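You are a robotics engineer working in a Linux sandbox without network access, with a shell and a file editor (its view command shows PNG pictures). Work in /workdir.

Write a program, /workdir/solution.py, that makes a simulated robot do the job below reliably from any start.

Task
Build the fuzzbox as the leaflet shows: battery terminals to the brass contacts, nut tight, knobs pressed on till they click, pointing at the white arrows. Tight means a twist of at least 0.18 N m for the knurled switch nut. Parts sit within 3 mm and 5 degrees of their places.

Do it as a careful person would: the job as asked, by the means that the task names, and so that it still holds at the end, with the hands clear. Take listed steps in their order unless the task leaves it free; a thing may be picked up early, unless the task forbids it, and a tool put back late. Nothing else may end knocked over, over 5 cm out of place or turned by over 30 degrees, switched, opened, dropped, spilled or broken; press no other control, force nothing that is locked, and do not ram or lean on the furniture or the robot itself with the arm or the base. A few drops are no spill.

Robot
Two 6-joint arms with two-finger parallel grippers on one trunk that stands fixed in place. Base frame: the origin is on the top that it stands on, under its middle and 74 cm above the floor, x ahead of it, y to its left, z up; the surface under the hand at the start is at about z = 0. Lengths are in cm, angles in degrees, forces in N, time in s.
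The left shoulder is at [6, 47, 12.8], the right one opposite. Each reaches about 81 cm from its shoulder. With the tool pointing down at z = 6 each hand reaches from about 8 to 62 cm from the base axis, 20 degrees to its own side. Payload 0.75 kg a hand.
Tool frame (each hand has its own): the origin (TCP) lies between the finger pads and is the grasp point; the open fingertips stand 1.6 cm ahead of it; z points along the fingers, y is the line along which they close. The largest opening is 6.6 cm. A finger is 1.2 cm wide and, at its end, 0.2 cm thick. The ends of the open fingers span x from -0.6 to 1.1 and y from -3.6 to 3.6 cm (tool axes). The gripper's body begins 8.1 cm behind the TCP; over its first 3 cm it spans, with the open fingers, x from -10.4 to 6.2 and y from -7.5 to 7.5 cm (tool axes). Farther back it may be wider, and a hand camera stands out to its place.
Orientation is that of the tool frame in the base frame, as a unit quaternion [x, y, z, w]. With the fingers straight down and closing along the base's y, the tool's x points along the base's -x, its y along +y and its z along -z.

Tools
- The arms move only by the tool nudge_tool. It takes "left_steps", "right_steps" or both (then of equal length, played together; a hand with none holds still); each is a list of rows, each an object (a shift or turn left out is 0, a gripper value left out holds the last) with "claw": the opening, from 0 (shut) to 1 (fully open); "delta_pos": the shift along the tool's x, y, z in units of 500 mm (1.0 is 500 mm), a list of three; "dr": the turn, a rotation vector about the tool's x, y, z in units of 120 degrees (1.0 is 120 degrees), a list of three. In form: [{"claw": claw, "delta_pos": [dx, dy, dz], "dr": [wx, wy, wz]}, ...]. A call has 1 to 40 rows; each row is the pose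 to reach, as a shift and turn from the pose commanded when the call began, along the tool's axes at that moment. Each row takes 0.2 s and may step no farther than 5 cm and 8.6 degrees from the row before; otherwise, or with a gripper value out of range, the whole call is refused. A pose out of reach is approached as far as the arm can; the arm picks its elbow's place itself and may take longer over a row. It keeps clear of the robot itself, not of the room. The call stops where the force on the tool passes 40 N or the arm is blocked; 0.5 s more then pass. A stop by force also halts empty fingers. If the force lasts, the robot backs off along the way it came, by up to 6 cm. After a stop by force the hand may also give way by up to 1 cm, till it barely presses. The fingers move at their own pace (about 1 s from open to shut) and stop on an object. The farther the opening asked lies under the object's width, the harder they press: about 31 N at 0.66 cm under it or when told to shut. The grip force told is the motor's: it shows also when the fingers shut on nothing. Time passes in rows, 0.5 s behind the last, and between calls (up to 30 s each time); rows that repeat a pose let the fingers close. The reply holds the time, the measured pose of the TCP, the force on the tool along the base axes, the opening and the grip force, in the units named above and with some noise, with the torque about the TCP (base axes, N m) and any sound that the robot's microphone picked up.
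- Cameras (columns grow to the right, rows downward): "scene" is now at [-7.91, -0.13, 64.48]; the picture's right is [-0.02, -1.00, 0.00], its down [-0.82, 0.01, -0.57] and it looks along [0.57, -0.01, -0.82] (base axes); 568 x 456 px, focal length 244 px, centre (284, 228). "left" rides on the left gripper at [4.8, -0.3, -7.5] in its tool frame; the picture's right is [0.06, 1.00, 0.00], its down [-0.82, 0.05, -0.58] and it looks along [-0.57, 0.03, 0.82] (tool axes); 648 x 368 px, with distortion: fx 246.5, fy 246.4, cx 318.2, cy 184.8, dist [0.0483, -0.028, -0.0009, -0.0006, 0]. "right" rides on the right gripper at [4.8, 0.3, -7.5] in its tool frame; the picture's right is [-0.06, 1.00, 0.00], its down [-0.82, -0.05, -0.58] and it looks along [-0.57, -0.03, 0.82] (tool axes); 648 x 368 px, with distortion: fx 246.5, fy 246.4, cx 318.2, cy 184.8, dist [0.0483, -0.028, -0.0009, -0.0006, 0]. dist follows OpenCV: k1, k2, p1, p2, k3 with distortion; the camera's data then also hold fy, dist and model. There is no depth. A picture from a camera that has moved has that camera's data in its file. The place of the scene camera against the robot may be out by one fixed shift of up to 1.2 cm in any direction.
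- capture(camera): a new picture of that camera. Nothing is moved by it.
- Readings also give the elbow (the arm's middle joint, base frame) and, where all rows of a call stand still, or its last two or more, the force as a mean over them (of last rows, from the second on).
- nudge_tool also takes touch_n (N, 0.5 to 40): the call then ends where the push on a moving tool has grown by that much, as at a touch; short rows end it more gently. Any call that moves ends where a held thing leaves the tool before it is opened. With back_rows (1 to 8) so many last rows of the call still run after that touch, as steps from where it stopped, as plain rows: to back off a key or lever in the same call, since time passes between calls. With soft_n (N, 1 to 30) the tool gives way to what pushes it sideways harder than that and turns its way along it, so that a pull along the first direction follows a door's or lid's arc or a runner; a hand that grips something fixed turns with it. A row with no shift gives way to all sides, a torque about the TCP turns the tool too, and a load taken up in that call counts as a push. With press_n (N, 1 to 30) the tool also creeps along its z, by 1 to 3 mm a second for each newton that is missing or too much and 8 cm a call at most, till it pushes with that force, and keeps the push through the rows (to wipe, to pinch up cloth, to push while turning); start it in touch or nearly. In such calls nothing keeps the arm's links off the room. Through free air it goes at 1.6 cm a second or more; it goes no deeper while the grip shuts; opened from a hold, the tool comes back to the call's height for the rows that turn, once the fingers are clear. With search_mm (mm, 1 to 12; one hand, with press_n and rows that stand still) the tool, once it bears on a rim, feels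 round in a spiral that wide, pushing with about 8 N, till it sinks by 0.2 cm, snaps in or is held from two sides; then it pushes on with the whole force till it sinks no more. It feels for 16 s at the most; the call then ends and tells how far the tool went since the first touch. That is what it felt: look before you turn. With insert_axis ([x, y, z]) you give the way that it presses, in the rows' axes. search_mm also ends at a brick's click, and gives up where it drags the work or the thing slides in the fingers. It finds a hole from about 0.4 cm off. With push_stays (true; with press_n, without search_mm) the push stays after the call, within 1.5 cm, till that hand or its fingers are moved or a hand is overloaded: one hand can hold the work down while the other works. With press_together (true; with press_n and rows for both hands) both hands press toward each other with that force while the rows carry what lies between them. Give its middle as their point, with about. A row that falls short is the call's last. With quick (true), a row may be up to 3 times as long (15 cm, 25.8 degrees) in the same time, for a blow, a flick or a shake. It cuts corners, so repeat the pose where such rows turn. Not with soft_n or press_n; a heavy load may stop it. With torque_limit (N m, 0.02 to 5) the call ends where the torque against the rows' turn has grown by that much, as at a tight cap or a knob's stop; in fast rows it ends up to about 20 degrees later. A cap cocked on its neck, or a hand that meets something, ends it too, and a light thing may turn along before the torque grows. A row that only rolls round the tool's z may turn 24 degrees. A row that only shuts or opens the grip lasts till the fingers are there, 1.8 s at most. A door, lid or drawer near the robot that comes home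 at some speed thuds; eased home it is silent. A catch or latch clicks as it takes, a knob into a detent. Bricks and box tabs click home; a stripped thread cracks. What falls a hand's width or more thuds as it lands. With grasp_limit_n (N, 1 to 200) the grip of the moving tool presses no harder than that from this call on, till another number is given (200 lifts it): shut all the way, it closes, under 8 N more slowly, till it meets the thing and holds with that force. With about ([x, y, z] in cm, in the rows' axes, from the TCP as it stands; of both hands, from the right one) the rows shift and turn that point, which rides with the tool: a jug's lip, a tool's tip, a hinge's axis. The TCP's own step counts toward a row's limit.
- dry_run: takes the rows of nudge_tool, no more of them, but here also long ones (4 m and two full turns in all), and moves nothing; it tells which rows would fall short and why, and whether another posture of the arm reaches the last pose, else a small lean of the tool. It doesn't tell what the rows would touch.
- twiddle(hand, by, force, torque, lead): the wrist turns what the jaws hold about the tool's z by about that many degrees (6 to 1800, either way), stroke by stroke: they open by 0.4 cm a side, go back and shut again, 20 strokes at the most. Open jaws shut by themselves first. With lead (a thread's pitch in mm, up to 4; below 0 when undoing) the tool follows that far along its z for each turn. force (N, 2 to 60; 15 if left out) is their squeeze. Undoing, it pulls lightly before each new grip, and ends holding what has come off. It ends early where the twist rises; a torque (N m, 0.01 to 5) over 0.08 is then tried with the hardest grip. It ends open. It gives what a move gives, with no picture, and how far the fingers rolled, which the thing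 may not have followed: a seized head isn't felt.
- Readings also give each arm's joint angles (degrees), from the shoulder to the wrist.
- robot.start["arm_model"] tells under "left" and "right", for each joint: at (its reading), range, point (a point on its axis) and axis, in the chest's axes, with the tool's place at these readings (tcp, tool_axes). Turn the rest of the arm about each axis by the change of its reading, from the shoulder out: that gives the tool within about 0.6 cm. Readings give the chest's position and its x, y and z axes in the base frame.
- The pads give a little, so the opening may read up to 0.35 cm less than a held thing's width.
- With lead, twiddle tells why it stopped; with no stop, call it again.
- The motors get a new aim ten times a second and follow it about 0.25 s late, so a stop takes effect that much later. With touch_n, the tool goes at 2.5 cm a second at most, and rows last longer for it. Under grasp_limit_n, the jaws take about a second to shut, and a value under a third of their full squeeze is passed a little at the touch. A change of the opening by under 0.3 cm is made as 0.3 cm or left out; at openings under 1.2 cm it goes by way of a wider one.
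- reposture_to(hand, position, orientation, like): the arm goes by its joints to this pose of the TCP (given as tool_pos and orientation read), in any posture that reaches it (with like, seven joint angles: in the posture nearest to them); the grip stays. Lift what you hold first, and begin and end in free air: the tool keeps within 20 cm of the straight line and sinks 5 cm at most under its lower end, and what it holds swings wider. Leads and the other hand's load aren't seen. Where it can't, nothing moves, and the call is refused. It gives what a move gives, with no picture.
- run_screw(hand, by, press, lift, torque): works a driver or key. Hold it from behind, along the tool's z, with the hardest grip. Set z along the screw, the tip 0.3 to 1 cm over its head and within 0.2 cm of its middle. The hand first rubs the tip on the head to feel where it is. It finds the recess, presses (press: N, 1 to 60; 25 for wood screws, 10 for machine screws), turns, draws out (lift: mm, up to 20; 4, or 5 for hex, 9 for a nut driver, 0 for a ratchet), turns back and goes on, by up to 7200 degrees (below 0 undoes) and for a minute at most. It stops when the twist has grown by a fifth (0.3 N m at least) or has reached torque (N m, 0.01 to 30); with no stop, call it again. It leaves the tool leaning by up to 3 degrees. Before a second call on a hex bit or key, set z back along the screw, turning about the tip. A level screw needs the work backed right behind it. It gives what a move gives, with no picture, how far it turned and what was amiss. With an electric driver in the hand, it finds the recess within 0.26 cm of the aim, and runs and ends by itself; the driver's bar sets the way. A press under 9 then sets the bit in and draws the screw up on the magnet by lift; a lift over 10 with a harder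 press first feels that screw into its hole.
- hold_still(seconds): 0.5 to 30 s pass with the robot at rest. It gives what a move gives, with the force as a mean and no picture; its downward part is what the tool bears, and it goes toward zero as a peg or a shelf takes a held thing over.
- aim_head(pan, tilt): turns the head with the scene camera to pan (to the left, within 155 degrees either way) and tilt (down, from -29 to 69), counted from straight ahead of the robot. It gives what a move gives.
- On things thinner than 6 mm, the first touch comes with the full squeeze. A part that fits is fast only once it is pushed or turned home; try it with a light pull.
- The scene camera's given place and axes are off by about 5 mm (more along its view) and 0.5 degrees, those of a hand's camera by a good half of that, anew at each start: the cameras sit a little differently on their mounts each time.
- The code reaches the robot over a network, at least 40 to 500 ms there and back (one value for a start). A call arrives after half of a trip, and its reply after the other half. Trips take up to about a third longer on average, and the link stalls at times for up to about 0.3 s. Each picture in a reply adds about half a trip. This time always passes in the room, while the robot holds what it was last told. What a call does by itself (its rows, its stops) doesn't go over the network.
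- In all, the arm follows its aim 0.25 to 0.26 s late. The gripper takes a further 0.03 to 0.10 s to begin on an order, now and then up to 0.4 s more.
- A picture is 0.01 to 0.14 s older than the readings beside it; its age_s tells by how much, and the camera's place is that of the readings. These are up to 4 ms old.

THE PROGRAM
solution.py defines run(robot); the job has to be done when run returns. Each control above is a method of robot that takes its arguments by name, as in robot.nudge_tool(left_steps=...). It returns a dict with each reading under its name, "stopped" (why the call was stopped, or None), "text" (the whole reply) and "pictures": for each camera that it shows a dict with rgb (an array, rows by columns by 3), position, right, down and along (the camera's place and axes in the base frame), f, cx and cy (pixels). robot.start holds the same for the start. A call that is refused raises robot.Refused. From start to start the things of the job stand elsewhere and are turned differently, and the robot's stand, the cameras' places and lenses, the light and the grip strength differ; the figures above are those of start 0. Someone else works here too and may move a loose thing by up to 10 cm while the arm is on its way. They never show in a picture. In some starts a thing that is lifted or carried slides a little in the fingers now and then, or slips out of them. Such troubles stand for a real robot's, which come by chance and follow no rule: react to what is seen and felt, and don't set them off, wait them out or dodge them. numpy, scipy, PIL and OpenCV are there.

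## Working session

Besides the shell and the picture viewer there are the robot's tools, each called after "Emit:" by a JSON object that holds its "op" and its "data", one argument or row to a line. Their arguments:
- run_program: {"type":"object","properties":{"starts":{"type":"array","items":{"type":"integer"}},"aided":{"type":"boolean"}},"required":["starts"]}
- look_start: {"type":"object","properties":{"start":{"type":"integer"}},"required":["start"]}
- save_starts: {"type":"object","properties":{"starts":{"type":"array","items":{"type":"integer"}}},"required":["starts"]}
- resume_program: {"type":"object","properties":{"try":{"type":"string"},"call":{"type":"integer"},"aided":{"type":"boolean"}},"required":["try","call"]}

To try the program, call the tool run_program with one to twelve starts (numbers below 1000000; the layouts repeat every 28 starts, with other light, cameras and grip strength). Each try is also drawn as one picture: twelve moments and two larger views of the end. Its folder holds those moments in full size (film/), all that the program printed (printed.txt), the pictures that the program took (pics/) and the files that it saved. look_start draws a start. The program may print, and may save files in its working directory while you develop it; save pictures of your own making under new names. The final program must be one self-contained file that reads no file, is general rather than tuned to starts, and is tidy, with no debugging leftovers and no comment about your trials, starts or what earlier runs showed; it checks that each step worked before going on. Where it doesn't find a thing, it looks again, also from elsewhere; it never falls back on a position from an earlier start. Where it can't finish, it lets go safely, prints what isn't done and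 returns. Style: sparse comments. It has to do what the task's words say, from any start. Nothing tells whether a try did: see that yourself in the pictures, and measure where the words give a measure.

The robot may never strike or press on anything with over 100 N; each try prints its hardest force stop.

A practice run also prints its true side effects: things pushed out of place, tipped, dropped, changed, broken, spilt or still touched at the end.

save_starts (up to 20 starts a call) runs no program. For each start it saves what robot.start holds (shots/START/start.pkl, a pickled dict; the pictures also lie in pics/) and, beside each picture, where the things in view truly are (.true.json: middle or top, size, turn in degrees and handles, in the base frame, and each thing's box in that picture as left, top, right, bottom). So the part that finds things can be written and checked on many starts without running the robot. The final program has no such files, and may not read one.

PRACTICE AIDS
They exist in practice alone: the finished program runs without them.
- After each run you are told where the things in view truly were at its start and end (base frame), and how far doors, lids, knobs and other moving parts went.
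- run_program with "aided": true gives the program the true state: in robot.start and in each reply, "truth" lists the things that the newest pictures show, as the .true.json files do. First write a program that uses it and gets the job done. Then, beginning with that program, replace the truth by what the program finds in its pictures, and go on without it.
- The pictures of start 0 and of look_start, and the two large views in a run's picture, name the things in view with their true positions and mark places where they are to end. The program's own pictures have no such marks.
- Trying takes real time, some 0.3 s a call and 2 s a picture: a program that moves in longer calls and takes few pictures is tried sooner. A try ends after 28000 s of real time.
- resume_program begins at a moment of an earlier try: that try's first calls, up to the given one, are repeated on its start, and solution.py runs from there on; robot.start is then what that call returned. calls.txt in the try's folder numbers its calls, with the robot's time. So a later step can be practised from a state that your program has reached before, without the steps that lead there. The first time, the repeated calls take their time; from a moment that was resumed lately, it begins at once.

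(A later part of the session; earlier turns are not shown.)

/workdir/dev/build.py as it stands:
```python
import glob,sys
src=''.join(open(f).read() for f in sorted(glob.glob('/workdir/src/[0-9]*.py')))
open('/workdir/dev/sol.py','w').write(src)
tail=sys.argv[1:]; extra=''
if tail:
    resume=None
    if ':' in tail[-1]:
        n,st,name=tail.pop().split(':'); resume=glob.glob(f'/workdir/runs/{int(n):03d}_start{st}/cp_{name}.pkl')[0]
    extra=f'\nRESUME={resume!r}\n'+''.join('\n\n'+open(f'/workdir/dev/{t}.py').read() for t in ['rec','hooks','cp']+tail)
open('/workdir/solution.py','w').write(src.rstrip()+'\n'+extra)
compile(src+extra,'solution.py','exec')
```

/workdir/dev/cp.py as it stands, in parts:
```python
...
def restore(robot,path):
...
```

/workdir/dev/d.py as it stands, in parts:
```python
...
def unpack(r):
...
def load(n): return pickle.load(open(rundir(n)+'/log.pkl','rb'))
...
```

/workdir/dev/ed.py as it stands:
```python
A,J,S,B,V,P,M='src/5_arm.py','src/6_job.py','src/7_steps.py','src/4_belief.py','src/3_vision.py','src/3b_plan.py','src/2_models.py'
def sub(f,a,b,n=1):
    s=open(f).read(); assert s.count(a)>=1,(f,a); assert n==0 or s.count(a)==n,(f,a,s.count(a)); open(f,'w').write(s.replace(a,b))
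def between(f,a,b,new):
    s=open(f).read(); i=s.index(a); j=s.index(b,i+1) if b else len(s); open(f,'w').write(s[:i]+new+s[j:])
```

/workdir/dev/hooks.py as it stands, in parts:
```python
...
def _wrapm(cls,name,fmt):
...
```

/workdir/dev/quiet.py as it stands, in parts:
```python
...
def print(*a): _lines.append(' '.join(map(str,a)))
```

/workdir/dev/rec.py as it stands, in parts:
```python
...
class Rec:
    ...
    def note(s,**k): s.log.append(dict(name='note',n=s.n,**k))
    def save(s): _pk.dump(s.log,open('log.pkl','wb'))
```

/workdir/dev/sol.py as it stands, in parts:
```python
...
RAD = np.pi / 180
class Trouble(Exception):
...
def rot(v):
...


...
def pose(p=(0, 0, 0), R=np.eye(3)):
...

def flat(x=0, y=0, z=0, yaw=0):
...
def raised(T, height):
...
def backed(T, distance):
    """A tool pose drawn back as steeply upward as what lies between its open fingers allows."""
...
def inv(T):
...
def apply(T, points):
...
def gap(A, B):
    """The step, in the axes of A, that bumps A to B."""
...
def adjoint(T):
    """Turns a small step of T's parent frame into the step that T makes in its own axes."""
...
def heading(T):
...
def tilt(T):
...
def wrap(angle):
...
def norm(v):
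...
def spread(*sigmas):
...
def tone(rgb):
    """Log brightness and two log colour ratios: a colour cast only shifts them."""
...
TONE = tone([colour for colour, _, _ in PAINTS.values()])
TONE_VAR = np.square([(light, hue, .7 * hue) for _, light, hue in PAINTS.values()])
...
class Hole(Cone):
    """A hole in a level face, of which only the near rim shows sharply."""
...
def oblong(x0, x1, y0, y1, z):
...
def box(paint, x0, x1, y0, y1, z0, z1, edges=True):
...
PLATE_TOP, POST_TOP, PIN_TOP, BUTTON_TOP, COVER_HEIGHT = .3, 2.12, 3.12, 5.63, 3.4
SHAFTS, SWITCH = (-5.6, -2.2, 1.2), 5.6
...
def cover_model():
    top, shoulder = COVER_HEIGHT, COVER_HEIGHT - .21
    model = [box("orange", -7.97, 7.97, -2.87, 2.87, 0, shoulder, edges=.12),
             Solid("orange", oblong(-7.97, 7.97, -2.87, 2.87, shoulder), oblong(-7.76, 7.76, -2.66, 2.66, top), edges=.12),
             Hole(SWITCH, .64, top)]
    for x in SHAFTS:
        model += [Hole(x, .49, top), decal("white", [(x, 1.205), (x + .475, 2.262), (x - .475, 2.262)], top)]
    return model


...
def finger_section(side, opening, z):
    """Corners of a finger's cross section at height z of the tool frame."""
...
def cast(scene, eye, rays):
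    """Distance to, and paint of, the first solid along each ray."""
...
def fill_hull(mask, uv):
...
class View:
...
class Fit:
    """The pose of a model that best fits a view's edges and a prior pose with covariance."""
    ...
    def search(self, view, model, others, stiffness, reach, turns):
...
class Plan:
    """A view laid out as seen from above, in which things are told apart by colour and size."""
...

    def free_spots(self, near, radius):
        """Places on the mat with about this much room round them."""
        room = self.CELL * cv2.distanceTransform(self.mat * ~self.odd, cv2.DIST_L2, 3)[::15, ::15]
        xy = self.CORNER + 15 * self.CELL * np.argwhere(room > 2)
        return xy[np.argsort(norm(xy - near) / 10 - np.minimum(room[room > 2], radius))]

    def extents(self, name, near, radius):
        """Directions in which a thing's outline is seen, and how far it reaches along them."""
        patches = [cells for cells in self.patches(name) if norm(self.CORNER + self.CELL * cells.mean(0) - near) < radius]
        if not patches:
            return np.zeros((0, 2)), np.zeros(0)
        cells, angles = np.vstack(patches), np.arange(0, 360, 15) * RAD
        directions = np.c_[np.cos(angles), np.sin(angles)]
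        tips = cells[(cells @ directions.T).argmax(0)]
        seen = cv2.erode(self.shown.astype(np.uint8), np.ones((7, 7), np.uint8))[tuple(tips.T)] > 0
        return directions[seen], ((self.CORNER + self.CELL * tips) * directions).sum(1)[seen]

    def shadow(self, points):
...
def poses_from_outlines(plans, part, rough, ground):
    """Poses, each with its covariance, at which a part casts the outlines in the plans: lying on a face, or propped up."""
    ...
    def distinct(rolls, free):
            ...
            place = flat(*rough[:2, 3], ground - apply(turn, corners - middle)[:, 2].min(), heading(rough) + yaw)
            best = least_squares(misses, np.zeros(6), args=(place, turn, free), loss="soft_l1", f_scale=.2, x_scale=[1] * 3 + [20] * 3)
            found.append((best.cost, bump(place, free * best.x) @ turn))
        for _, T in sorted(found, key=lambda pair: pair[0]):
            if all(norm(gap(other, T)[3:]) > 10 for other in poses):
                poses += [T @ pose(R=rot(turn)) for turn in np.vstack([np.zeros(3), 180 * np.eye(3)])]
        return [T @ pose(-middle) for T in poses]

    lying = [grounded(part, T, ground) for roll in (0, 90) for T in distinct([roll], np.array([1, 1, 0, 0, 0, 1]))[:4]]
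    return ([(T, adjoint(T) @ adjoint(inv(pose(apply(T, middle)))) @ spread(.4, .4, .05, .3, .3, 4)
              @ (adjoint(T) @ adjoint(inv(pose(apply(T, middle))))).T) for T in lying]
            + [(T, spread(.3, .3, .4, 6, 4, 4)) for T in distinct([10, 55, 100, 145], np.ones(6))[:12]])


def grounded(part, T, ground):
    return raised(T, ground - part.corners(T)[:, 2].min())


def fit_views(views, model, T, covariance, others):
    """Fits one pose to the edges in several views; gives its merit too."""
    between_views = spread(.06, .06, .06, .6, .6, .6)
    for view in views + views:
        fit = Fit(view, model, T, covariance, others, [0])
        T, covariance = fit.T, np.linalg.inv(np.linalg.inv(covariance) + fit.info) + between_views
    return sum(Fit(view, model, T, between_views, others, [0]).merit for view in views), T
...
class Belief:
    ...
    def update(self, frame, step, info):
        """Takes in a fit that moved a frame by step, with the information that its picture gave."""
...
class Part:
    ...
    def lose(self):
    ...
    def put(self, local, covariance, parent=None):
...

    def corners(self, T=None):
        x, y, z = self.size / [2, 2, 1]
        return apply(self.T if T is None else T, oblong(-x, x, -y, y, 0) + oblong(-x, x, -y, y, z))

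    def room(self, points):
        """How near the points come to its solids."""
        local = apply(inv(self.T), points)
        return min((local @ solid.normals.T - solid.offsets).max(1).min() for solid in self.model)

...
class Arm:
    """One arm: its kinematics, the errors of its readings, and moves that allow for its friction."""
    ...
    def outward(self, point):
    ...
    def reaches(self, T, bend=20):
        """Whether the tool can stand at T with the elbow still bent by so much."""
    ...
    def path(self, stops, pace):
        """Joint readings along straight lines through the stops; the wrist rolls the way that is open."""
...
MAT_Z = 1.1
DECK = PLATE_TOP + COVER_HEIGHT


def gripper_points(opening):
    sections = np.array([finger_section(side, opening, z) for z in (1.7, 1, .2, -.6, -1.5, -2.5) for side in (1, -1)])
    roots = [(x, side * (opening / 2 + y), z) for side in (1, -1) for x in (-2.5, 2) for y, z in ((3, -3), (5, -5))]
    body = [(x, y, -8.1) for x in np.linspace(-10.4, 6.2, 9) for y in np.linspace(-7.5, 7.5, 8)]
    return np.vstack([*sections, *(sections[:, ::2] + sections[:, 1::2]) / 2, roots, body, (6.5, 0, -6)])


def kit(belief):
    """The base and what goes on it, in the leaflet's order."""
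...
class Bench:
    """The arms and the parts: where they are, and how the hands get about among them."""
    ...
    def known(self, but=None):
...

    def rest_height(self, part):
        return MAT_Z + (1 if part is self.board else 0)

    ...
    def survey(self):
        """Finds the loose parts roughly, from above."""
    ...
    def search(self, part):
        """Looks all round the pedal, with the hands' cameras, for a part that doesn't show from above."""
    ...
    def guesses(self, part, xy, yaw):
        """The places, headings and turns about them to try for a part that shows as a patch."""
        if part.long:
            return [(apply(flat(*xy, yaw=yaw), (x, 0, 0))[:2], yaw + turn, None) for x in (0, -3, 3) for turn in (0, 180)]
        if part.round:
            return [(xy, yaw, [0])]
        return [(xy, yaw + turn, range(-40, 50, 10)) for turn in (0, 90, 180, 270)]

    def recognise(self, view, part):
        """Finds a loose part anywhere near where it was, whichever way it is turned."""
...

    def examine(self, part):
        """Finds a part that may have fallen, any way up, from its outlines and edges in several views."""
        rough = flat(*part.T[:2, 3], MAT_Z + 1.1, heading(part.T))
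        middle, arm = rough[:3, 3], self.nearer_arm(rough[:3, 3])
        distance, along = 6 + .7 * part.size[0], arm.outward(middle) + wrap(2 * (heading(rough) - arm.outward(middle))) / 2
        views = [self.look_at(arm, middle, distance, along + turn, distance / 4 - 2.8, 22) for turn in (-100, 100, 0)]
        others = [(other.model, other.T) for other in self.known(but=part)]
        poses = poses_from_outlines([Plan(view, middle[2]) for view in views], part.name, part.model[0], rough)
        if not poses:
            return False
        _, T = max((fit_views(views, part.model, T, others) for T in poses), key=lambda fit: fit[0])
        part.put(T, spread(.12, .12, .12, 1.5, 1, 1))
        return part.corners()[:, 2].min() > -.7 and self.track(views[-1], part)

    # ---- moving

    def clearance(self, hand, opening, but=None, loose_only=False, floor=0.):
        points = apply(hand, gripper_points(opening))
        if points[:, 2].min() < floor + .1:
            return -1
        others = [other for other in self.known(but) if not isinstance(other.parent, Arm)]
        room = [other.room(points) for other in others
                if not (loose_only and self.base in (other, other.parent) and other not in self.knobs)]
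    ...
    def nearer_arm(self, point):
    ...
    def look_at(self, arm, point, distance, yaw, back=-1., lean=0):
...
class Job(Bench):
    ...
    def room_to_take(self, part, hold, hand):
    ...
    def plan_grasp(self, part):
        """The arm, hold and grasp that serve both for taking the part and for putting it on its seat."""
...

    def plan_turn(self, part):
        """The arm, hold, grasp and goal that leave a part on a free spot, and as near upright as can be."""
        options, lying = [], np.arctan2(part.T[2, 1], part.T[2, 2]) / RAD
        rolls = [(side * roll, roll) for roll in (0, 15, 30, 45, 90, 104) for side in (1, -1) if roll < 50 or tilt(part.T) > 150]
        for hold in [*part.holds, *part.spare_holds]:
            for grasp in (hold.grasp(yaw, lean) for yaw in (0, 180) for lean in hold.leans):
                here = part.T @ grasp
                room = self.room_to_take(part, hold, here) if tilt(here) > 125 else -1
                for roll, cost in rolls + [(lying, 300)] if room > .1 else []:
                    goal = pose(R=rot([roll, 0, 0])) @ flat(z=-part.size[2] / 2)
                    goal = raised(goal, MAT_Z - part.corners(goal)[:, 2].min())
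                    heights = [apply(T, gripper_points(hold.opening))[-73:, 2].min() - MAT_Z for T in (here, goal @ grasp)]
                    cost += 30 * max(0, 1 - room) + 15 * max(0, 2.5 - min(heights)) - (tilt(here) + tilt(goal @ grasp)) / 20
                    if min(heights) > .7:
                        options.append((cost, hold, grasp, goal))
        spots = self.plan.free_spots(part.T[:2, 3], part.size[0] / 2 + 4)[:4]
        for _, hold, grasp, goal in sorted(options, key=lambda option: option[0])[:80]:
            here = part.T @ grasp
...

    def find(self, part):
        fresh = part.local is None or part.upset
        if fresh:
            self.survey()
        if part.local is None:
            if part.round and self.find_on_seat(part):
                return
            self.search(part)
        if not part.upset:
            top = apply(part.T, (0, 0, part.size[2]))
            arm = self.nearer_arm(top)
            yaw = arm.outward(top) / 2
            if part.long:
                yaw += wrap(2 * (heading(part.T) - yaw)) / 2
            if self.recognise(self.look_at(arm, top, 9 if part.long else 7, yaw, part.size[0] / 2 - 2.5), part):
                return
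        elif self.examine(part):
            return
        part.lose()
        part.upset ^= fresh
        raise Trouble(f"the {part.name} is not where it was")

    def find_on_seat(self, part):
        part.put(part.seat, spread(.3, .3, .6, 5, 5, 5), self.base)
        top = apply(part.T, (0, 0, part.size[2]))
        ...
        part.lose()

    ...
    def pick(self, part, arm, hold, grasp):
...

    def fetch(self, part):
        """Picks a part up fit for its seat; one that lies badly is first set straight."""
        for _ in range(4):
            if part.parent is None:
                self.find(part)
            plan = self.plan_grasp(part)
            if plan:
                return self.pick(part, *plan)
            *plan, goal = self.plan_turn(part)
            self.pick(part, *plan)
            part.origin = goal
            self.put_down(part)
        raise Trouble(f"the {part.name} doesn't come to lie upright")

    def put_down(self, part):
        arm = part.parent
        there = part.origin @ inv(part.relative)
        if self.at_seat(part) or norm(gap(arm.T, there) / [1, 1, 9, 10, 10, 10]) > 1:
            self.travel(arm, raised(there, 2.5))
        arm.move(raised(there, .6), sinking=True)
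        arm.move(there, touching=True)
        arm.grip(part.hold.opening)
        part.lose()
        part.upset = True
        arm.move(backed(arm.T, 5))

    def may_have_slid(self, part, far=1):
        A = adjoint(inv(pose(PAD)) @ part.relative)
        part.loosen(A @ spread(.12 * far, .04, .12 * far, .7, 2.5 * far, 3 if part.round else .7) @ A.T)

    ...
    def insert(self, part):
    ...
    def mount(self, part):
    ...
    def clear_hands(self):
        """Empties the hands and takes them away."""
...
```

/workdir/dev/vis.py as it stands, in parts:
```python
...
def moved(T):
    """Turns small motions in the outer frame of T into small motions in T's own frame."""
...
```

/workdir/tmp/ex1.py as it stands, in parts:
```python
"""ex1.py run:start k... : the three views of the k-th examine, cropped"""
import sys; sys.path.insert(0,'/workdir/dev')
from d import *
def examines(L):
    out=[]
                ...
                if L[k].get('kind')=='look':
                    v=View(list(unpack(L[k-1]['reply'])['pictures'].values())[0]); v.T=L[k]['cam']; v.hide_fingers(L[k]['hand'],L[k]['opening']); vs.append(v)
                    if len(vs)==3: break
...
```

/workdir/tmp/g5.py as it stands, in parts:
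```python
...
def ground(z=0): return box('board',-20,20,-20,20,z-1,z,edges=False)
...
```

```bash
cat /tmp/bash_jobs.1000/8b5b2a4207a9/stdout | tail -n +15
```

```text
37:3 1 bat 8s LY 126 up[0. 0. 1.] low 0.0 2nd 118 | FREE 124 up[0. 0. 1.] low 0.0
37:3 2 bat 8s LY 116 up[-0.  0. -1.] low -0.1 2nd 114 | FREE 105 up[-0.  -0.1 -1. ] low -0.2
37:3 3 bat 8s LY 152 up[-0. -1.  0.] low -0.2 2nd 127 | FREE 118 up[ 0. -1. -0.] low -0.3
37:3 4 bat 8s LY 121 up[-0. -0. -1.] low -0.1 2nd 116 | FREE 119 up[-0.  -0.1 -1. ] low -0.2
37:3 5 bat 8s LY 145 up[-0.  1.  0.] low -0.3 2nd 126 | FREE 143 up[-0.  1.  0.] low -0.3
37:3 6 bat 8s LY 121 up[-0. -0. -1.] low -0.1 2nd 117 | FREE 111 up[0. 0. 1.] low -0.1
37:3 7 bat 8s LY 135 up[-0. -1.  0.] low -0.1 2nd 118 | FREE 129 up[-0. -1.  0.] low -0.1
37:3 8 bat 9s LY 151 up[-0. -0. -1.] low -0.2 2nd 150 | FREE 154 up[-0. -0. -1.] low -0.1
37:3 9 bat 8s LY 136 up[-0. -1.  0.] low -0.1 2nd 135 | FREE 134 up[-0. -1.  0.] low -0.1
37:3 10 bat 8s LY 121 up[ 0. -0.  1.] low -0.1 2nd 117 | FREE  78 up[ 0.   0.1 -1. ] low -0.3
38:6 0 bat 8s LY  96 up[ 0. -1. -0.] low -0.2 2nd 85 | FREE  78 up[ 0.  1. -0.] low -0.1
38:6 1 bat 8s LY  93 up[ 0. -1. -0.] low -0.1 2nd 90 | FREE  35 up[ 0.   0.5 -0.8] low -0.0
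38:6 2 bat 9s LY  94 up[ 0. -1. -0.] low -0.1 2nd 89 | FREE  19 up[-0.1 -0.3  0.9] low 0.1
39:5 0 cov 19s LY 112 up[ 0. -0. -1.] low -0.4 2nd 108 | FREE 120 up[ 0. -0. -1.] low -0.5
39:5 1 cov 19s LY 232 up[-0. -0. -1.] low -0.4 2nd 231 | FREE 209 up[ 0.  -0.1 -1. ] low -0.9
39:5 2 cov 18s LY -111 up[-0. -1.  0.] low 0.1 2nd -118 | FREE 313 up[0.2 1.  0. ] low -0.1
39:5 3 cov 18s LY 262 up[-0. -0. -1.] low -0.9 2nd 248 | FREE 267 up[-0. -0. -1.] low -1.0
39:5 4 cov 18s LY 114 up[-0.  0. -1.] low -0.3 2nd 113 | FREE 133 up[-0.  -0.2 -1. ] low -0.8
39:5 5 cov 20s LY -75 up[-0. -1. -0.] low -0.1 2nd -105 | FREE 283 up[ 0.2 -1.   0. ] low 0.0
39:5 6 cov 18s LY 202 up[-0. -0. -1.] low -0.3 2nd 198 | FREE 172 up[-0.   0.8 -0.6] low -1.8
39:5 7 cov 19s LY 209 up[-0.  0. -1.] low -0.2 2nd 203 | FREE 232 up[ 0.  -0.1 -1. ] low -0.9
39:5 8 cov 20s LY 184 up[-0.1 -0.  -1. ] low -0.7 2nd 175 | FREE 230 up[-0.  -0.1 -1. ] low -0.9
39:5 9 cov 19s LY 208 up[-0.  0. -1.] low -0.6 2nd 199 | FREE 222 up[-0.   0.1 -1. ] low -0.9
39:5 10 cov 19s LY 201 up[-0.  0. -1.] low -0.2 2nd 196 | FREE 195 up[ 0.  -0.1 -1. ] low -0.6
35:1 0 cir 15s LY -66 up[ 0. -0.  1.] low 0.1 2nd -67 | FREE 260 up[ 0.   0.8 -0.6] low -1.8
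35:1 1 cir 16s LY 381 up[0. 0. 1.] low -0.2 2nd 231 | FREE 381 up[0. 0. 1.] low -0.2
36:5 0 cov 18s LY 183 up[-0.  0. -1.] low -0.8 2nd 86 | FREE 155 up[-0.   0.1 -1. ] low -1.4
36:5 1 cov 17s LY 203 up[-0. -0. -1.] low -0.7 2nd 197 | FREE 225 up[ 0. -0. -1.] low -1.2
36:5 2 cov 18s LY 236 up[ 0. -0. -1.] low -0.8 2nd 236 | FREE 227 up[-0.  0. -1.] low -1.2
36:5 3 cov 18s LY 201 up[ 0. -0. -1.] low -0.7 2nd 200 | FREE 213 up[ 0. -0. -1.] low -1.2
36:5 4 cov 19s LY 226 up[ 0. -0. -1.] low -0.8 2nd 224 | FREE 254 up[ 0. -0. -1.] low -1.1
36:5 5 cov 17s LY 221 up[ 0. -0. -1.] low -0.9 2nd 218 | FREE 210 up[ 0. -0. -1.] low -1.4
36:5 6 cov 17s LY 253 up[ 0.  0. -1.] low -0.9 2nd 251 | FREE 249 up[ 0.  0. -1.] low -1.2
36:5 7 cov 17s LY 223 up[ 0.  1. -0.] low -0.7 2nd 223 | FREE 218 up[ 0. -1.  0.] low -0.6
36:5 8 cov 18s LY 224 up[-0. -1. -0.] low -0.7 2nd 223 | FREE 222 up[ 0. -1.  0.] low -0.6
36:5 9 cov 17s LY 194 up[-0. -0. -1.] low -1.2 2nd 190 | FREE 160 up[-0.  -0.1 -1. ] low -1.5
36:5 10 cov 17s LY 187 up[ 0.  0. -1.] low -0.5 2nd 165 | FREE 234 up[-0.   0.1 -1. ] low -1.8
36:5 11 cov 17s LY 213 up[-0.  0. -1.] low -0.9 2nd 209 | FREE 239 up[-0.   0.1 -1. ] low -1.7
36:5 12 cov 17s LY 228 up[-0.  0. -1.] low -1.0 2nd 227 | FREE 251 up[ 0.  0. -1.] low -1.4
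36:5 13 cov 18s LY 113 up[ 0.  -0.1 -1. ] low -1.2 2nd 78 | FREE 184 up[ 0.  -0.1 -1. ] low -1.7
36:5 14 cov 17s LY 217 up[ 0.  0. -1.] low -0.8 2nd 209 | FREE 208 up[ 0.   0.1 -1. ] low -1.1
36:5 15 cov 17s LY 160 up[ 0.  0. -1.] low -1.0 2nd 157 | FREE 250 up[ 0. -0. -1.] low -1.5
36:5 16 cov 17s LY 185 up[-0.  0. -1.] low -0.8 2nd 182 | FREE 220 up[ 0.  -0.1 -1. ] low -1.7
36:5 17 cov 18s LY 236 up[-0.  0. -1.] low -0.9 2nd 234 | FREE 254 up[ 0.  0. -1.] low -1.4
36:5 18 cov 18s LY 157 up[ 0.  0. -1.] low -0.0 2nd 155 | FREE 292 up[ 0.  -0.5 -0.9] low -1.2
36:5 19 cov 18s LY 185 up[-0.  0. -1.] low -0.7 2nd 184 | FREE 234 up[ 0.   0.2 -1. ] low -1.0
36:5 20 cov 18s LY 172 up[ 0. -0. -1.] low -0.2 2nd 170 | FREE 197 up[ 0.1  0.  -1. ] low -0.6
36:5 21 cov 19s LY 208 up[-0.  0. -1.] low -1.1 2nd 178 | FREE 220 up[ 0.  0. -1.] low -1.8
36:5 22 cov 20s LY  13 up[-0. -1.  0.] low -0.0 2nd 12 | FREE 248 up[-0. -0. -1.] low -1.8
34:3 0 bat 9s LY  74 up[ 0.  -0.1  1. ] low 0.2 2nd 45 | FREE 116 up[ 0.1 -0.6  0.8] low -0.4
34:3 1 bat 9s LY  23 up[-0.1 -0.   1. ] low -0.9 2nd 20 | FREE  39 up[ 0.1  1.  -0.3] low -1.6
34:3 2 bat 9s LY  25 up[-0.1 -0.   1. ] low -0.9 2nd 23 | FREE  82 up[ 0.1  0.8 -0.6] low -1.1
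34:3 3 bat 8s LY  26 up[-0.   1.   0.1] low -0.1 2nd 25 | FREE  79 up[ 0.1  0.8 -0.6] low -1.4
34:3 4 bat 8s LY 118 up[0. 0. 1.] low 0.0 2nd 72 | FREE  52 up[ 0.1  0.9 -0.4] low -1.4
34:3 5 bat 8s LY 108 up[0. 0. 1.] low -0.0 2nd 66 | FREE  37 up[ 0.2 -0.5 -0.8] low -0.5
34:3 6 bat 9s LY  37 up[ 0.  -0.1 -1. ] low 0.2 2nd 20 | FREE  30 up[ 0.1  1.  -0.2] low -1.6
34:3 7 bat 9s LY 121 up[-0.  0.  1.] low -0.1 2nd 73 | FREE  32 up[ 1.   0.1 -0.3] low -3.2
34:3 8 bat 9s LY 110 up[-0.  0.  1.] low -0.1 2nd 73 | FREE  44 up[0.1 0.9 0.4] low -0.4
34:3 9 bat 9s LY 111 up[-0.  0.  1.] low -0.1 2nd 66 | FREE  70 up[ 0.   0.8 -0.6] low -1.3
```

```bash
cd /workdir && cat > tmp/e10.py <<'EOF'
import sys; sys.path.insert(0,'/workdir/dev')
from ed import *
between(P,'    lying = [grounded','def grounded','''    lying = [grounded(part, T, ground) for roll in (0, 90) for T in distinct([roll], np.array([1, 1, 0, 0, 0, 1]))[:4]]
    level = [adjoint(pose(-apply(T, middle)) @ T) for T in lying]
    return ([(T, A @ spread(.4, .4, .05, .3, .3, 4) @ A.T) for T, A in zip(lying, level)]
            + [(T, spread(.3, .3, .4, 6, 4, 4)) for T in distinct([10, 55, 100, 145], np.ones(6))[:8]])


''')
between(P,'def fit_views',None,'''def off_colour(view, model, T, others):
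    """How much of a model, glare aside, doesn't show its paint in a view."""
    uv = np.argwhere(view.free[::5, ::5])[:, ::-1] * 5
    rays, eye = view.rays(uv), view.T[:3, 3]
    depth, paint = cast([(model, T)], eye, rays)
    on = np.flatnonzero(np.isfinite(depth))
    on = on[cast(others, eye, rays[on])[0] > depth[on]]
    tones = view.tone[uv[on, 1], uv[on, 0]]
    misfit = ((tones - TONE[paint[on]]) ** 2 / TONE_VAR[paint[on]]).sum(1)
    return np.clip(misfit / 15 - 1, 0, 1) @ (tones[:, 0] < 5.2)


def fit_views(views, model, T, covariance, others):
    """Fits one pose to the edges in several views; gives its merit too."""
    between_views = spread(.05, .05, .05, .5, .5, .5)
    for view in views + views:
        fit = Fit(view, model, T, covariance, others, [0])
        T, covariance = fit.T, np.linalg.inv(np.linalg.inv(covariance) + fit.info) + between_views
    return sum(Fit(view, model, T, between_views, others, [0]).merit - off_colour(view, model, T, others) for view in views), T
''')
between(P,'    def free_spots','    def extents','''    def cells(self, xy):
        return np.clip(np.round((xy - self.CORNER) / self.CELL).astype(int), 0, np.subtract(self.SHAPE, 1))

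    def free_places(self, part):
        """Level poses on the mat, each with the room that a part would have round it there."""
        own = np.zeros(self.SHAPE, np.uint8)
        fill_hull(own, self.cells(self.shadow(part.corners()))[:, ::-1])
        free = self.mat * (~self.odd | (cv2.dilate(own, np.ones((9, 9), np.uint8)) > 0))
        room = self.CELL * cv2.distanceTransform(free, cv2.DIST_L2, 3)
        spine = np.outer(np.linspace(-.5, .5, 5), (part.size[0], 0, 0))
        places = [flat(*xy, yaw=yaw) for xy in self.CORNER + 10 * self.CELL * np.argwhere(room[::10, ::10] > 3)
                  for yaw in range(0, 360, 30)]
        return [(T, room[tuple(self.cells(apply(T, spine)[:, :2]).T)].min() - part.size[1] / 2) for T in places]

''')
between(J,'    def examine','    # ---- moving','''    def examine(self, part):
        """Finds a part that may have fallen, any way up, from its outlines, edges and colours in several views."""
        rough = flat(*part.T[:2, 3], MAT_Z + 1.1, heading(part.T))
        middle, arm = rough[:3, 3], self.nearer_arm(rough[:3, 3])
        distance, along = 6 + .7 * part.size[0], arm.outward(middle) + wrap(2 * (heading(rough) - arm.outward(middle))) / 2
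        views = [self.look_at(arm, middle, distance, along + turn, distance / 4 - 2.8, 22) for turn in (-100, 100, 0)]
        others = [(other.model, other.T) for other in self.known(but=part)]
        guesses = poses_from_outlines([Plan(view, middle[2]) for view in views], part, rough, self.ground(middle))
        if not guesses:
            return False
        merit, T = max((fit_views(views, part.model, *guess, others) for guess in guesses), key=lambda fit: fit[0])
        part.put(T, spread(.1, .1, .1, 1.5, 1, 1))
        sunk = part.sunk(self.ground)
        if merit < 40 or sunk > 1.3:
            return False
        part.local = raised(T, max(sunk, 0))
        return True

''')
between(J,'    def rest_height','    def lay','''    def ground(self, points):
        return MAT_Z * self.plan.mat[tuple(self.plan.cells(points[..., :2]).T)]

    def rest_height(self, part):
        return MAT_Z + (1 if part is self.board else 0)

''')
sub(J,'''        sunk = part.sunk(self.ground)
''','''        sunk = (self.ground(part.corners()) - part.corners()[:, 2]).max()
''')
between(B,'    def corners(self','    def room','''    def corners(self, T=None):
        """The corners of its solids; for the base, those of a box round it."""
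        x, y, z = self.size / [2, 2, 1]
        return apply(self.T if T is None else T, oblong(-x, x, -y, y, 0) + oblong(-x, x, -y, y, z))

''')
sub(B,'''        """The corners of its solids; for the base, those of a box round it."""
''','')
sub(B,'''    def room(self, points):''','''    def vertices(self, T=None):
        return apply(self.T if T is None else T, np.vstack([ring for solid in self.model for ring in (solid.low, solid.high)]))

    def room(self, points):''')
sub(J,'(self.ground(part.corners()) - part.corners()[:, 2]).max()','(self.ground(part.vertices()) - part.vertices()[:, 2]).max()')
sub(P,'part.corners(T)[:, 2].min()','part.vertices(T)[:, 2].min()')
EOF
python3 tmp/e10.py; python3 dev/build.py
cat > tmp/ex3.py <<'EOF'
import sys,time; sys.path.insert(0,'/workdir/tmp')
from ex1 import *
parts=kit(Belief())
for a in sys.argv[1:]:
  r,ks=a.split('/'); E=examines(load(r))
  for k in map(int,ks.split(',')):
    e,vs=E[k]
    part=parts[e['idx']]; others=[(p.model,T) for p,T in zip(parts,e['all']) if T is not None and p is not part]
    rough=flat(*e['rough'][:2,3],2.2,heading(e['rough'])); t=time.time(); g=MAT_Z if rough[0,3]>13 else 0
    P=poses_from_outlines([Plan(v,2.2) for v in vs],part,rough,g)
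    if not P: print(r,k,'none'); continue
    F=[fit_views(vs,part.model,T,C,others) for T,C in P]
    f=lambda i:'%3.0f up%s low %.1f'%(F[i][0],F[i][1][2,:3].round(1),part.vertices(F[i][1])[:,2].min()-g)
    a=sorted(range(8),key=lambda i:-F[i][0]); b=sorted(range(8,len(F)),key=lambda i:-F[i][0])
    print(r,k,part.name[:3],'%.0fs'%(time.time()-t),'LY',f(a[0]),'2nd',f(a[1]),'| FREE',f(b[0]),flush=True)
EOF
(timeout 500 python3 tmp/ex3.py 37:3/0,1,2,3,4,6,8,9,10 38:6/0,1,2 34:3/0,4 > tmp/o1.txt 2>&1 &) ; timeout 500 python3 tmp/ex3.py 39:5/0,1,2,3,5 35:1/0,1 36:5/7,8 > tmp/o2.txt 2>&1; sleep 5; cat tmp/o1.txt tmp/o2.txt
```

```text
37:3 0 bat 7s LY -83 up[-0.  -1.  -0.1] low -0.4 2nd -87 up[0. 0. 1.] low 0.2 | FREE  79 up[ 0.  -0.5  0.9] low -0.2
37:3 1 bat 7s LY  91 up[0. 0. 1.] low 0.0 2nd -11 up[0.  0.1 1. ] low 0.2 | FREE  90 up[0. 0. 1.] low 0.0
37:3 2 bat 7s LY  66 up[0. 0. 1.] low -0.1 2nd  -6 up[-0.  0. -1.] low -0.1 | FREE -49 up[ 0.   0.7 -0.7] low -1.1
37:3 3 bat 7s LY 102 up[-0. -1.  0.] low -0.2 2nd  32 up[-0.  1. -0.] low -0.2 | FREE -85 up[ 0.  -0.4 -0.9] low -0.1
37:3 4 bat 7s LY  77 up[0. 0. 1.] low -0.1 2nd   0 up[-0. -0. -1.] low -0.1 | FREE  -3 up[-0.  -0.1 -1. ] low -0.2
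37:3 6 bat 6s LY  76 up[0. 0. 1.] low -0.1 2nd  -1 up[-0. -0. -1.] low -0.1 | FREE  68 up[0.  0.1 1. ] low -0.1
37:3 8 bat 6s LY 130 up[-0. -0. -1.] low -0.2 2nd 118 up[ 0.  0. -1.] low -0.2 | FREE  26 up[-0.  -1.  -0.3] low -1.1
37:3 9 bat 6s LY 108 up[-0. -1.  0.] low -0.1 2nd  98 up[0. 1. 0.] low -0.1 | FREE 107 up[-0. -1.  0.] low -0.1
37:3 10 bat 6s LY  84 up[ 0. -0.  1.] low -0.1 2nd   8 up[-0.  0. -1.] low -0.1 | FREE -24 up[0.  0.5 0.9] low -0.9
38:6 0 bat 6s LY  61 up[ 0. -1.  0.] low -0.1 2nd  16 up[0. 1. 0.] low -0.1 | FREE  -1 up[ 0.  1. -0.] low -0.1
38:6 1 bat 6s LY  53 up[ 0. -1.  0.] low -0.0 2nd  13 up[0. 1. 0.] low -0.1 | FREE -43 up[-0.  -0.6  0.8] low 0.1
38:6 2 bat 6s LY  64 up[ 0. -1.  0.] low -0.0 2nd  23 up[0. 1. 0.] low -0.1 | FREE -65 up[ 0.  -0.3  0.9] low 0.1
34:3 0 bat 6s LY  36 up[ 0.  -0.1  1. ] low 0.3 2nd   9 up[0.  0.1 1. ] low 0.4 | FREE  85 up[ 0.1 -0.6  0.8] low -0.4
34:3 4 bat 6s LY  77 up[0. 0. 1.] low -0.0 2nd -77 up[-0. -0. -1.] low -0.1 | FREE   1 up[0.9 0.1 0.3] low -3.6
39:5 0 cov 15s LY -449 up[ 0. -0. -1.] low -0.4 2nd -450 up[-0.  0. -1.] low -0.4 | FREE -435 up[ 0.   0.2 -1. ] low -0.8
39:5 1 cov 14s LY -330 up[-0. -0. -1.] low -0.4 2nd -330 up[ 0.  0. -1.] low -0.4 | FREE -419 up[ 0.  -0.1 -1. ] low -0.5
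39:5 2 cov 13s LY -711 up[-0.  0.  1.] low -0.1 2nd -792 up[ 0. -0. -1.] low -0.0 | FREE  33 up[0.2 1.  0. ] low -0.0
39:5 3 cov 13s LY -353 up[ 0.  0. -1.] low -0.7 2nd -357 up[-0. -0. -1.] low -0.7 | FREE -349 up[ 0.   0.1 -1. ] low -0.9
39:5 5 cov 13s LY -458 up[-0. -1.  0.] low -0.0 2nd -492 up[ 0.  1. -0.] low 0.3 | FREE  40 up[ 0.2 -1.   0. ] low 0.0
35:1 0 cir 11s LY -137 up[ 0. -1. -0.] low -0.3 2nd -147 up[0.  1.  0.1] low 0.1 | FREE 248 up[ 0.   0.8 -0.6] low -0.2
35:1 1 cir 12s LY 299 up[0. 0. 1.] low -0.2 2nd  45 up[-0.  0.  1.] low -0.2 | FREE 298 up[0. 0. 1.] low -0.2
36:5 7 cov 12s LY  68 up[ 0.  1. -0.] low -0.6 2nd  66 up[-0. -1. -0.] low -0.6 | FREE  63 up[ 0. -1.  0.] low -0.7
36:5 8 cov 13s LY  65 up[-0. -1. -0.] low -0.7 2nd  64 up[ 0.  1. -0.] low -0.7 | FREE  66 up[ 0. -1.  0.] low -0.7
```

```bash
cd /workdir && cat > tmp/e11.py <<'EOF'
import sys; sys.path.insert(0,'/workdir/dev')
from ed import *
sub(M,'''             Hole(SWITCH, .64, top)]''','''             box("any", -7.75, 7.75, -2.65, 2.65, -.005, 0, edges=False),
             Hole(SWITCH, .64, top)]''')
sub(P,'''    return sum(Fit(view, model, T, between_views, others, [0]).merit - off_colour(view, model, T, others) for view in views), T
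''','''    merit = sum(Fit(view, model, T, between_views, others, [0]).merit for view in views)
    return merit - sum(off_colour(view, model, T, others) for view in views), T, merit
''')
sub(P,'"""Fits one pose to the edges in several views; gives its merit too."""','"""Fits one pose to several views; gives how well edges and colours agree, the pose, and how well the edges alone do."""')
sub(J,'merit, T = max((fit_views','_, T, merit = max((fit_views')
EOF
python3 tmp/e11.py; python3 dev/build.py
(timeout 500 python3 tmp/ex3.py 39:5/0,1,2,3,5 > tmp/o1.txt 2>&1 &) ; timeout 500 python3 tmp/ex3.py 36:5/0,7,8,18,22 > tmp/o2.txt 2>&1; sleep 5; cat tmp/o1.txt tmp/o2.txt; python3 tmp/ex1.py 36:5 7 18
```

```text
39:5 0 cov 14s LY -26 up[-0.  0. -1.] low -0.1 2nd -68 up[ 0. -0. -1.] low 0.1 | FREE -48 up[-0.   0.1 -1. ] low -0.3
39:5 1 cov 13s LY -28 up[ 0.  0. -1.] low -0.2 2nd -28 up[-0. -0. -1.] low -0.2 | FREE -28 up[-0. -0. -1.] low -0.2
39:5 2 cov 12s LY -307 up[-0. -0. -1.] low -0.0 2nd -308 up[ 0.  0. -1.] low -0.0 | FREE 120 up[0.2 1.  0. ] low -0.0
39:5 3 cov 13s LY   9 up[-0.  0. -1.] low -0.1 2nd -38 up[-0.  0. -1.] low -0.1 | FREE  -1 up[ 0.   0.1 -1. ] low -0.3
36:5 0 cov 11s LY -48 up[ 0.  0. -1.] low -0.0 2nd -62 up[ 0. -0. -1.] low -0.1 | FREE -22 up[-0. -0. -1.] low -0.9
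36:5 7 cov 12s LY  89 up[ 0. -1. -0.] low -0.6 2nd  87 up[-0.  1. -0.] low -0.6 | FREE  83 up[ 0. -1.  0.] low -0.7
36:5 8 cov 11s LY  93 up[ 0. -1. -0.] low -0.6 2nd  93 up[-0.  1. -0.] low -0.6 | FREE 101 up[-0. -1. -0.] low -0.6
36:5 18 cov 12s LY -63 up[ 0.  0. -1.] low 0.0 2nd -63 up[-0.  0. -1.] low 0.0 | FREE  49 up[-0.  -0.5 -0.9] low -1.0
36:5 22 cov 10s LY -115 up[ 0.  0. -1.] low 0.0 2nd -115 up[-0.  0. -1.] low 0.0 | FREE -36 up[ 0.  0. -1.] low -2.2
```

View /workdir/tmp/a.png

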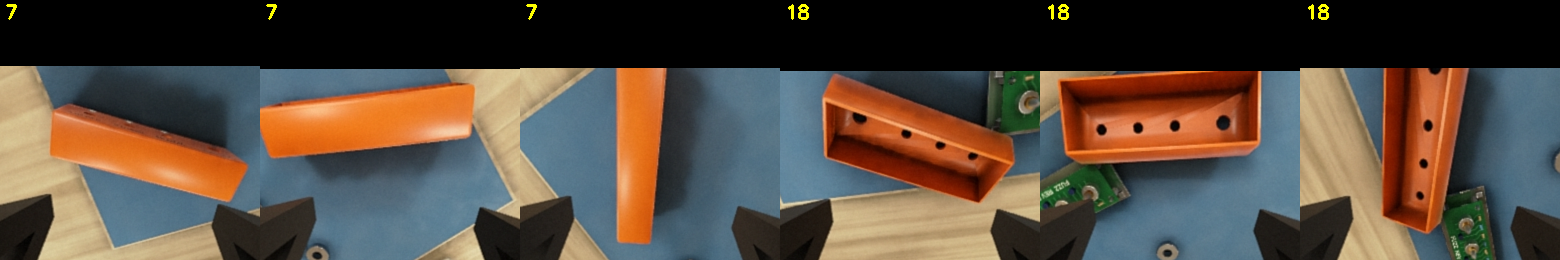

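```bash
cd /workdir && cat > tmp/e12.py <<'EOF'
import sys; sys.path.insert(0,'/workdir/dev')
from ed import *
between(J,'def gripper_points','def kit','''BODY = np.array([(x, y, -8.1) for x in np.linspace(-10.4, 6.2, 9) for y in np.linspace(-7.5, 7.5, 8)] + [(6.5, 0, -6)])


def gripper_points(opening):
    sections = np.array([finger_section(side, opening, z) for z in (1.7, 1, .2, -.6, -1.5, -2.5) for side in (1, -1)])
    roots = [(x, side * (opening / 2 + y), z) for side in (1, -1) for x in (-2.5, 2) for y, z in ((3, -3), (5, -5))]
    return np.vstack([*sections, *(sections[:, ::2] + sections[:, 1::2]) / 2, roots, BODY])


''')
sub(J,'DECK = PLATE_TOP + COVER_HEIGHT\n\n\nBODY','DECK = PLATE_TOP + COVER_HEIGHT\nBODY')
between(S,'    def plan_turn','    def find(self','''    def turn_options(self, part):
        """Holds and grasps for a part as it lies, each with a roll to leave it in; the nearest to upright first."""
        options, lying = [], np.arctan2(part.T[2, 1], part.T[2, 2]) / RAD
        rolls = [(side * roll, roll) for roll in (0, 15, 30, 45, 90, 104) for side in (1, -1) if roll < 50 or tilt(part.T) > 150]
        for hold in [*part.holds, *part.spare_holds]:
            for grasp in (hold.grasp(yaw, lean) for yaw in (0, 180) for lean in hold.leans):
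                here = part.T @ grasp
                room = self.room_to_take(part, hold, here) if tilt(here) > 125 else -1
                for roll, cost in rolls + [(lying, 300)] if room > .1 else []:
                    goal = grounded(part, pose(R=rot([roll, 0, 0])) @ flat(z=-part.size[2] / 2), MAT_Z)
                    height = min(apply(T, BODY)[:, 2].min() - MAT_Z for T in (here, goal @ grasp))
                    cost += 30 * max(0, 1 - room) + 15 * max(0, 2.5 - height) - (tilt(here) + tilt(goal @ grasp)) / 20
                    if height > .7 and apply(goal @ grasp, gripper_points(hold.opening))[:, 2].min() > MAT_Z + .1:
                        options.append((cost, hold, grasp, goal))
        return [option[1:] for option in sorted(options, key=lambda option: option[0])]

    def plan_turn(self, part):
        """The arm, hold, grasp and goal that leave a part on a free place, and as near upright as can be."""
        places = [(T, 4 * max(0, 4.5 - room) + norm(T[:2, 3] - part.T[:2, 3]) / 8) for T, room in self.plan.free_places(part) if room > 1]
        for hold, grasp, goal in self.turn_options(part):
            here = part.T @ grasp
            for arm in sorted(self.arms, key=lambda arm: norm(here[:3, 3] - arm.pivots[0])):
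                if arm.reaches(here) and arm.reaches(raised(here, 6)):
                    costs = [cost + norm(gap(here, T @ goal @ grasp)[3:]) / 40 for T, cost in places]
                    for i in np.argsort(costs)[:60]:
                        there = places[i][0] @ goal @ grasp
                        if (self.clearance(there, hold.opening, part) > 1 and self.clearance(backed(there, 5), hold.opening, part) > 1
                                and arm.reaches(there) and arm.reaches(raised(there, 7))):
                            return arm, hold, grasp, places[i][0] @ goal
        raise Trouble(f"no way to take the {part.name}")

''')
EOF
python3 tmp/e12.py; python3 dev/build.py
cat > tmp/pt.py <<'EOF'
"""pt.py run:start k : plan after the k-th examine, offline"""
import sys,time; sys.path.insert(0,'/workdir/tmp')
from ex1 import *
r=sys.argv[1]; s=r.split(':')[1]; L=load(r); E=examines(L)
class R: pass
d=pickle.load(open(f'/workdir/runs/028_start{s}/cp_drop.pkl','rb')); R.start=d['start']; j=Job(R)
j.belief.__dict__.update(d['belief']); j.__dict__.update(d['job'])
for a,st in zip(j.arms,d['arms']): a.__dict__.update(st)
e,vs=E[int(sys.argv[2])]
for p,T in zip(j.parts,e['all']):
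    if T is not None: p.put(T,np.zeros((6,6)))
i=next(i for i,x in enumerate(L) if x is e); sc=next(x for x in L[i::-1] if x['name']=='capture' and x['args']['camera']=='scene')
v=View(unpack(sc['reply'])['pictures']['scene']); v.T[:2,3]+=j.scene_shift; j.plan=Plan(v,2.2); part=j.parts[e['idx']]; part.upset=True
it=iter(vs); j.look_at=lambda *a: next(it)
print(j.examine(part),part.T)
t=time.time(); O=j.turn_options(part); print(len(O),time.time()-t)
for h,g,goal in O[:12]: print(h.width,'%.0f %.0f %.0f'%(180-tilt(part.T@g),180-tilt(goal@g),tilt(goal)),[a.reaches(part.T@g) for a in j.arms])
for h in [*part.holds,*part.spare_holds]: print(h.width,max(j.room_to_take(part,h,part.T@h.grasp(y,l)) for y in(0,180) for l in h.leans))
t=time.time(); a,h,g,T=j.plan_turn(part); print(a.side,h.width,T[:3,3],heading(T),tilt(T),time.time()-t)
EOF
python3 tmp/pt.py 38:6 0 2>&1 | tail -26; python3 tmp/ex1.py 38:6 0
```

```text
True [[ 0.31  0.    0.95 31.4 ]
 [-0.95 -0.01  0.31 18.8 ]
 [ 0.01 -1.    0.    2.42]
 [ 0.    0.    0.    1.  ]]
0 0.10636329650878906
2.6 -1
2.6 -1
4.8 -0.24855122905741833
1.75 -1
1.75 -0.5791091683302367
Traceback (most recent call last):
  File "/workdir/tmp/pt.py", line 19, in <module>
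    t=time.time(); a,h,g,T=j.plan_turn(part); print(a.side,h.width,T[:3,3],heading(T),tilt(T),time.time()-t)
                           ~~~~~~~~~~~^^^^^^
  File "/workdir/dev/sol.py", line 1444, in plan_turn
    raise Trouble(f"no way to take the {part.name}")
sol.Trouble: no way to take the battery
```

View /workdir/tmp/a.png

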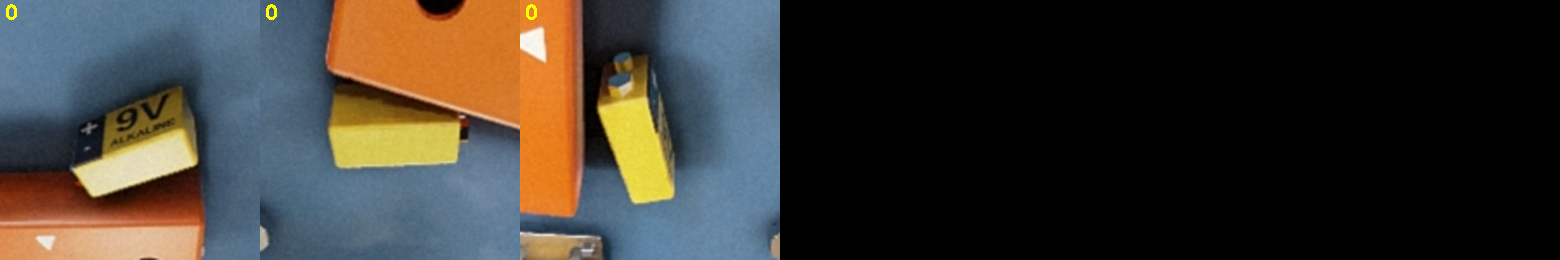

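```bash
cd /workdir && cat > tmp/e13.py <<'EOF'
import sys; sys.path.insert(0,'/workdir/dev')
from ed import *
sub(S,'''                            return arm, hold, grasp, places[i][0] @ goal
        raise Trouble(f"no way to take the {part.name}")
''','''                            return arm, hold, grasp, places[i][0] @ goal
''')
between(S,'    def find(self','    def find_on_seat','''    def find(self, part):
        fresh = part.local is None or part.upset
        if fresh:
            self.survey()
        if part.local is None:
            if part.round and self.find_on_seat(part):
                return
            self.search(part)
        if part.upset and not part.round:
            found = self.examine(part)
        else:
            top = apply(part.T, (0, 0, part.size[2]))
            arm = self.nearer_arm(top)
            yaw = arm.outward(top) / 2
            if part.long:
                yaw += wrap(2 * (heading(part.T) - yaw)) / 2
            found = self.recognise(self.look_at(arm, top, 9 if part.long else 7, yaw, part.size[0] / 2 - 2.5), part)
            found = found or part.upset and self.examine(part)
        if not found:
            part.lose()
            part.upset ^= fresh
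            raise Trouble(f"the {part.name} is not where it was")

''')
between(S,'    def fetch','    def put_down','''    def fetch(self, part):
        """Picks a part up fit for its seat; one that lies badly is first set straight, or its neighbour moved."""
        for _ in range(5):
            if part.parent is None:
                self.find(part)
            plan = self.plan_grasp(part)
            if plan:
                return self.pick(part, *plan)
            if not self.set_straight(part):
                self.move_neighbour(part)
        raise Trouble(f"the {part.name} doesn't come to lie upright")

    def set_straight(self, part):
        plan = self.plan_turn(part)
        if plan:
            self.pick(part, *plan[:3])
            part.origin = plan[3]
            self.put_down(part)
        return bool(plan)

    def move_neighbour(self, part):
        loose = [other for other in self.known(but=part)[1:] if other.parent is None]
        for other in sorted(loose, key=lambda other: other.distance(part.vertices()).min())[:1]:
            self.find(other)
            if self.set_straight(other):
                return
        raise Trouble(f"no way to take the {part.name}")

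''')
sub(J,'''        part.put(T, spread(.1, .1, .1, 1.5, 1, 1))
''','''        if part.round:
            T = T @ flat(yaw=-np.arctan2(T[2, 0], T[2, 1]) / RAD)
        part.put(T, spread(.1, .1, .1, 1.5, 1, 1))
''')
EOF
python3 tmp/e13.py
cat > dev/f28.py <<'EOF'
FROM=28
import os as _os
_ex=Bench.examine
def _examine(s,part):
    s.robot.note(kind='examine0',part=part.name,idx=s.parts.index(part),rough=part.T,all=[None if p.local is None else p.T for p in s.parts])
    r=_ex(s,part); print('EXAMINE',part.name,r,part.T[:3,3],'yaw %.0f'%heading(part.T),'up',part.T[2,:3]); return r
Bench.examine=_examine
_lk=Arm.look
def _look(s):
    v=_lk(s); s.robot.note(kind='look',cam=v.T,hand=s.T,opening=s.opening); return v
Arm.look=_look
_wrapm(Job,'plan_turn',lambda s,a,k,r:f"TURN {a[0].name[:3]} "+(f"{r[0].side[0]} w{r[1].width} {180-tilt(a[0].T@r[2]):.0f}>{180-tilt(r[3]@r[2]):.0f} t{tilt(a[0].T):.0f}>{tilt(r[3]):.0f} goal {r[3][:3,3]}" if r else 'none'))
_pd=Job.put_down
def _put_down(s,part):
    arm=part.parent; mv,gr=arm.move,arm.grip
    def shots(tag):
        s.robot.capture(camera='scene'); s.robot.capture(camera=arm.side); print('SHOT',tag,s.robot.n)
    def grip(o): shots('before'); gr(o); shots('opened'); arm.move=move
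    def move(T,**k):
        a=arm.T
        for f in (.25,.5,1): mv(pose(a[:3,3]+f*(T[:3,3]-a[:3,3]),T[:3,:3]),**k); shots(f)
    if SHOTS and part.long: arm.grip=grip
    try: _pd(s,part)
    finally: arm.__dict__.pop('grip',0); arm.__dict__.pop('move',0)
Job.put_down=_put_down
SHOTS=True
def _finish(robot):
    robot.save(); open('dev.txt','w').write('\n'.join(_lines)+'\n'); _bi.print('; '.join(l[:38] for l in _lines if l.startswith(('trouble','Trace','TURN','DONE')))[:400])
EOF
cat > dev/x11.py <<'EOF'
def run(robot):
    robot=Rec(robot)
    try:
        s=int(_os.getcwd().split('start')[-1])
        j=restore(robot,f'/workdir/runs/{FROM:03d}_start{s}/cp_drop.pkl'); part=next(p for p in j.parts[1:] if not p.mounted); part.upset=True
        for _ in range(2):
            try: j.mount(part); print('DONE'); break
            except Trouble as t: print('trouble:',t); j.clear_hands()
    except Exception:
        import traceback; print(traceback.format_exc())
    finally: _finish(robot)
EOF
python3 dev/build.py quiet f28 x11
```

```text
(no output)
```

Emit:
{"op": "resume_program", "data": {
  "try": "028_start5",
  "call": 100
}}

```text
start 5: the program ran to its end; ended at 230 s after 16 calls; force stops 0; side effects: none; picture: runs/040_start5/film.png
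truly, at the start (base frame, cm): yellow pedal battery middle [42.9, 26.2, 2.0], turned -51.0 degrees; fuzz circuit board middle [26.5, -17.0, 3.6], turned -90.0 degrees; orange pedal cover middle [28.6, 27.3, 2.8], turned -73.0 degrees; knurled switch nut middle [38.6, 12.2, 1.7], turned 146.0 degrees; black pedal knob middle [37.7, -4.0, 2.0], turned -99.0 degrees; black pedal knob middle [40.7, -8.5, 2.0], turned 178.0 degrees; black pedal knob middle [42.9, -17.9, 2.0], turned 84.0 degrees; pedal base middle [27.5, 4.0, 4.1], turned -90.0 degrees; pedal parts board middle [34.0, 4.0, 1.1], turned -90.0 degrees; fuzzbox leaflet middle [59.9, 3.5, 13.3], turned -91.0 degrees; teal t-shirt middle [59.2, -34.8, 4.4], its own corners (two of the hem, then the upper outer ends) [[49.8, -35.6, 0.3], [60.2, -32.9, 0.2], [51.1, -47.6, 1.2], [52.3, -28.8, 0.1]], the middle of its top edge [70.2, -38.0, 0.5], 12% lying open
truly, at the end (base frame, cm): 
trouble: the cover is not where it was; trouble: the cover is not where it was
```

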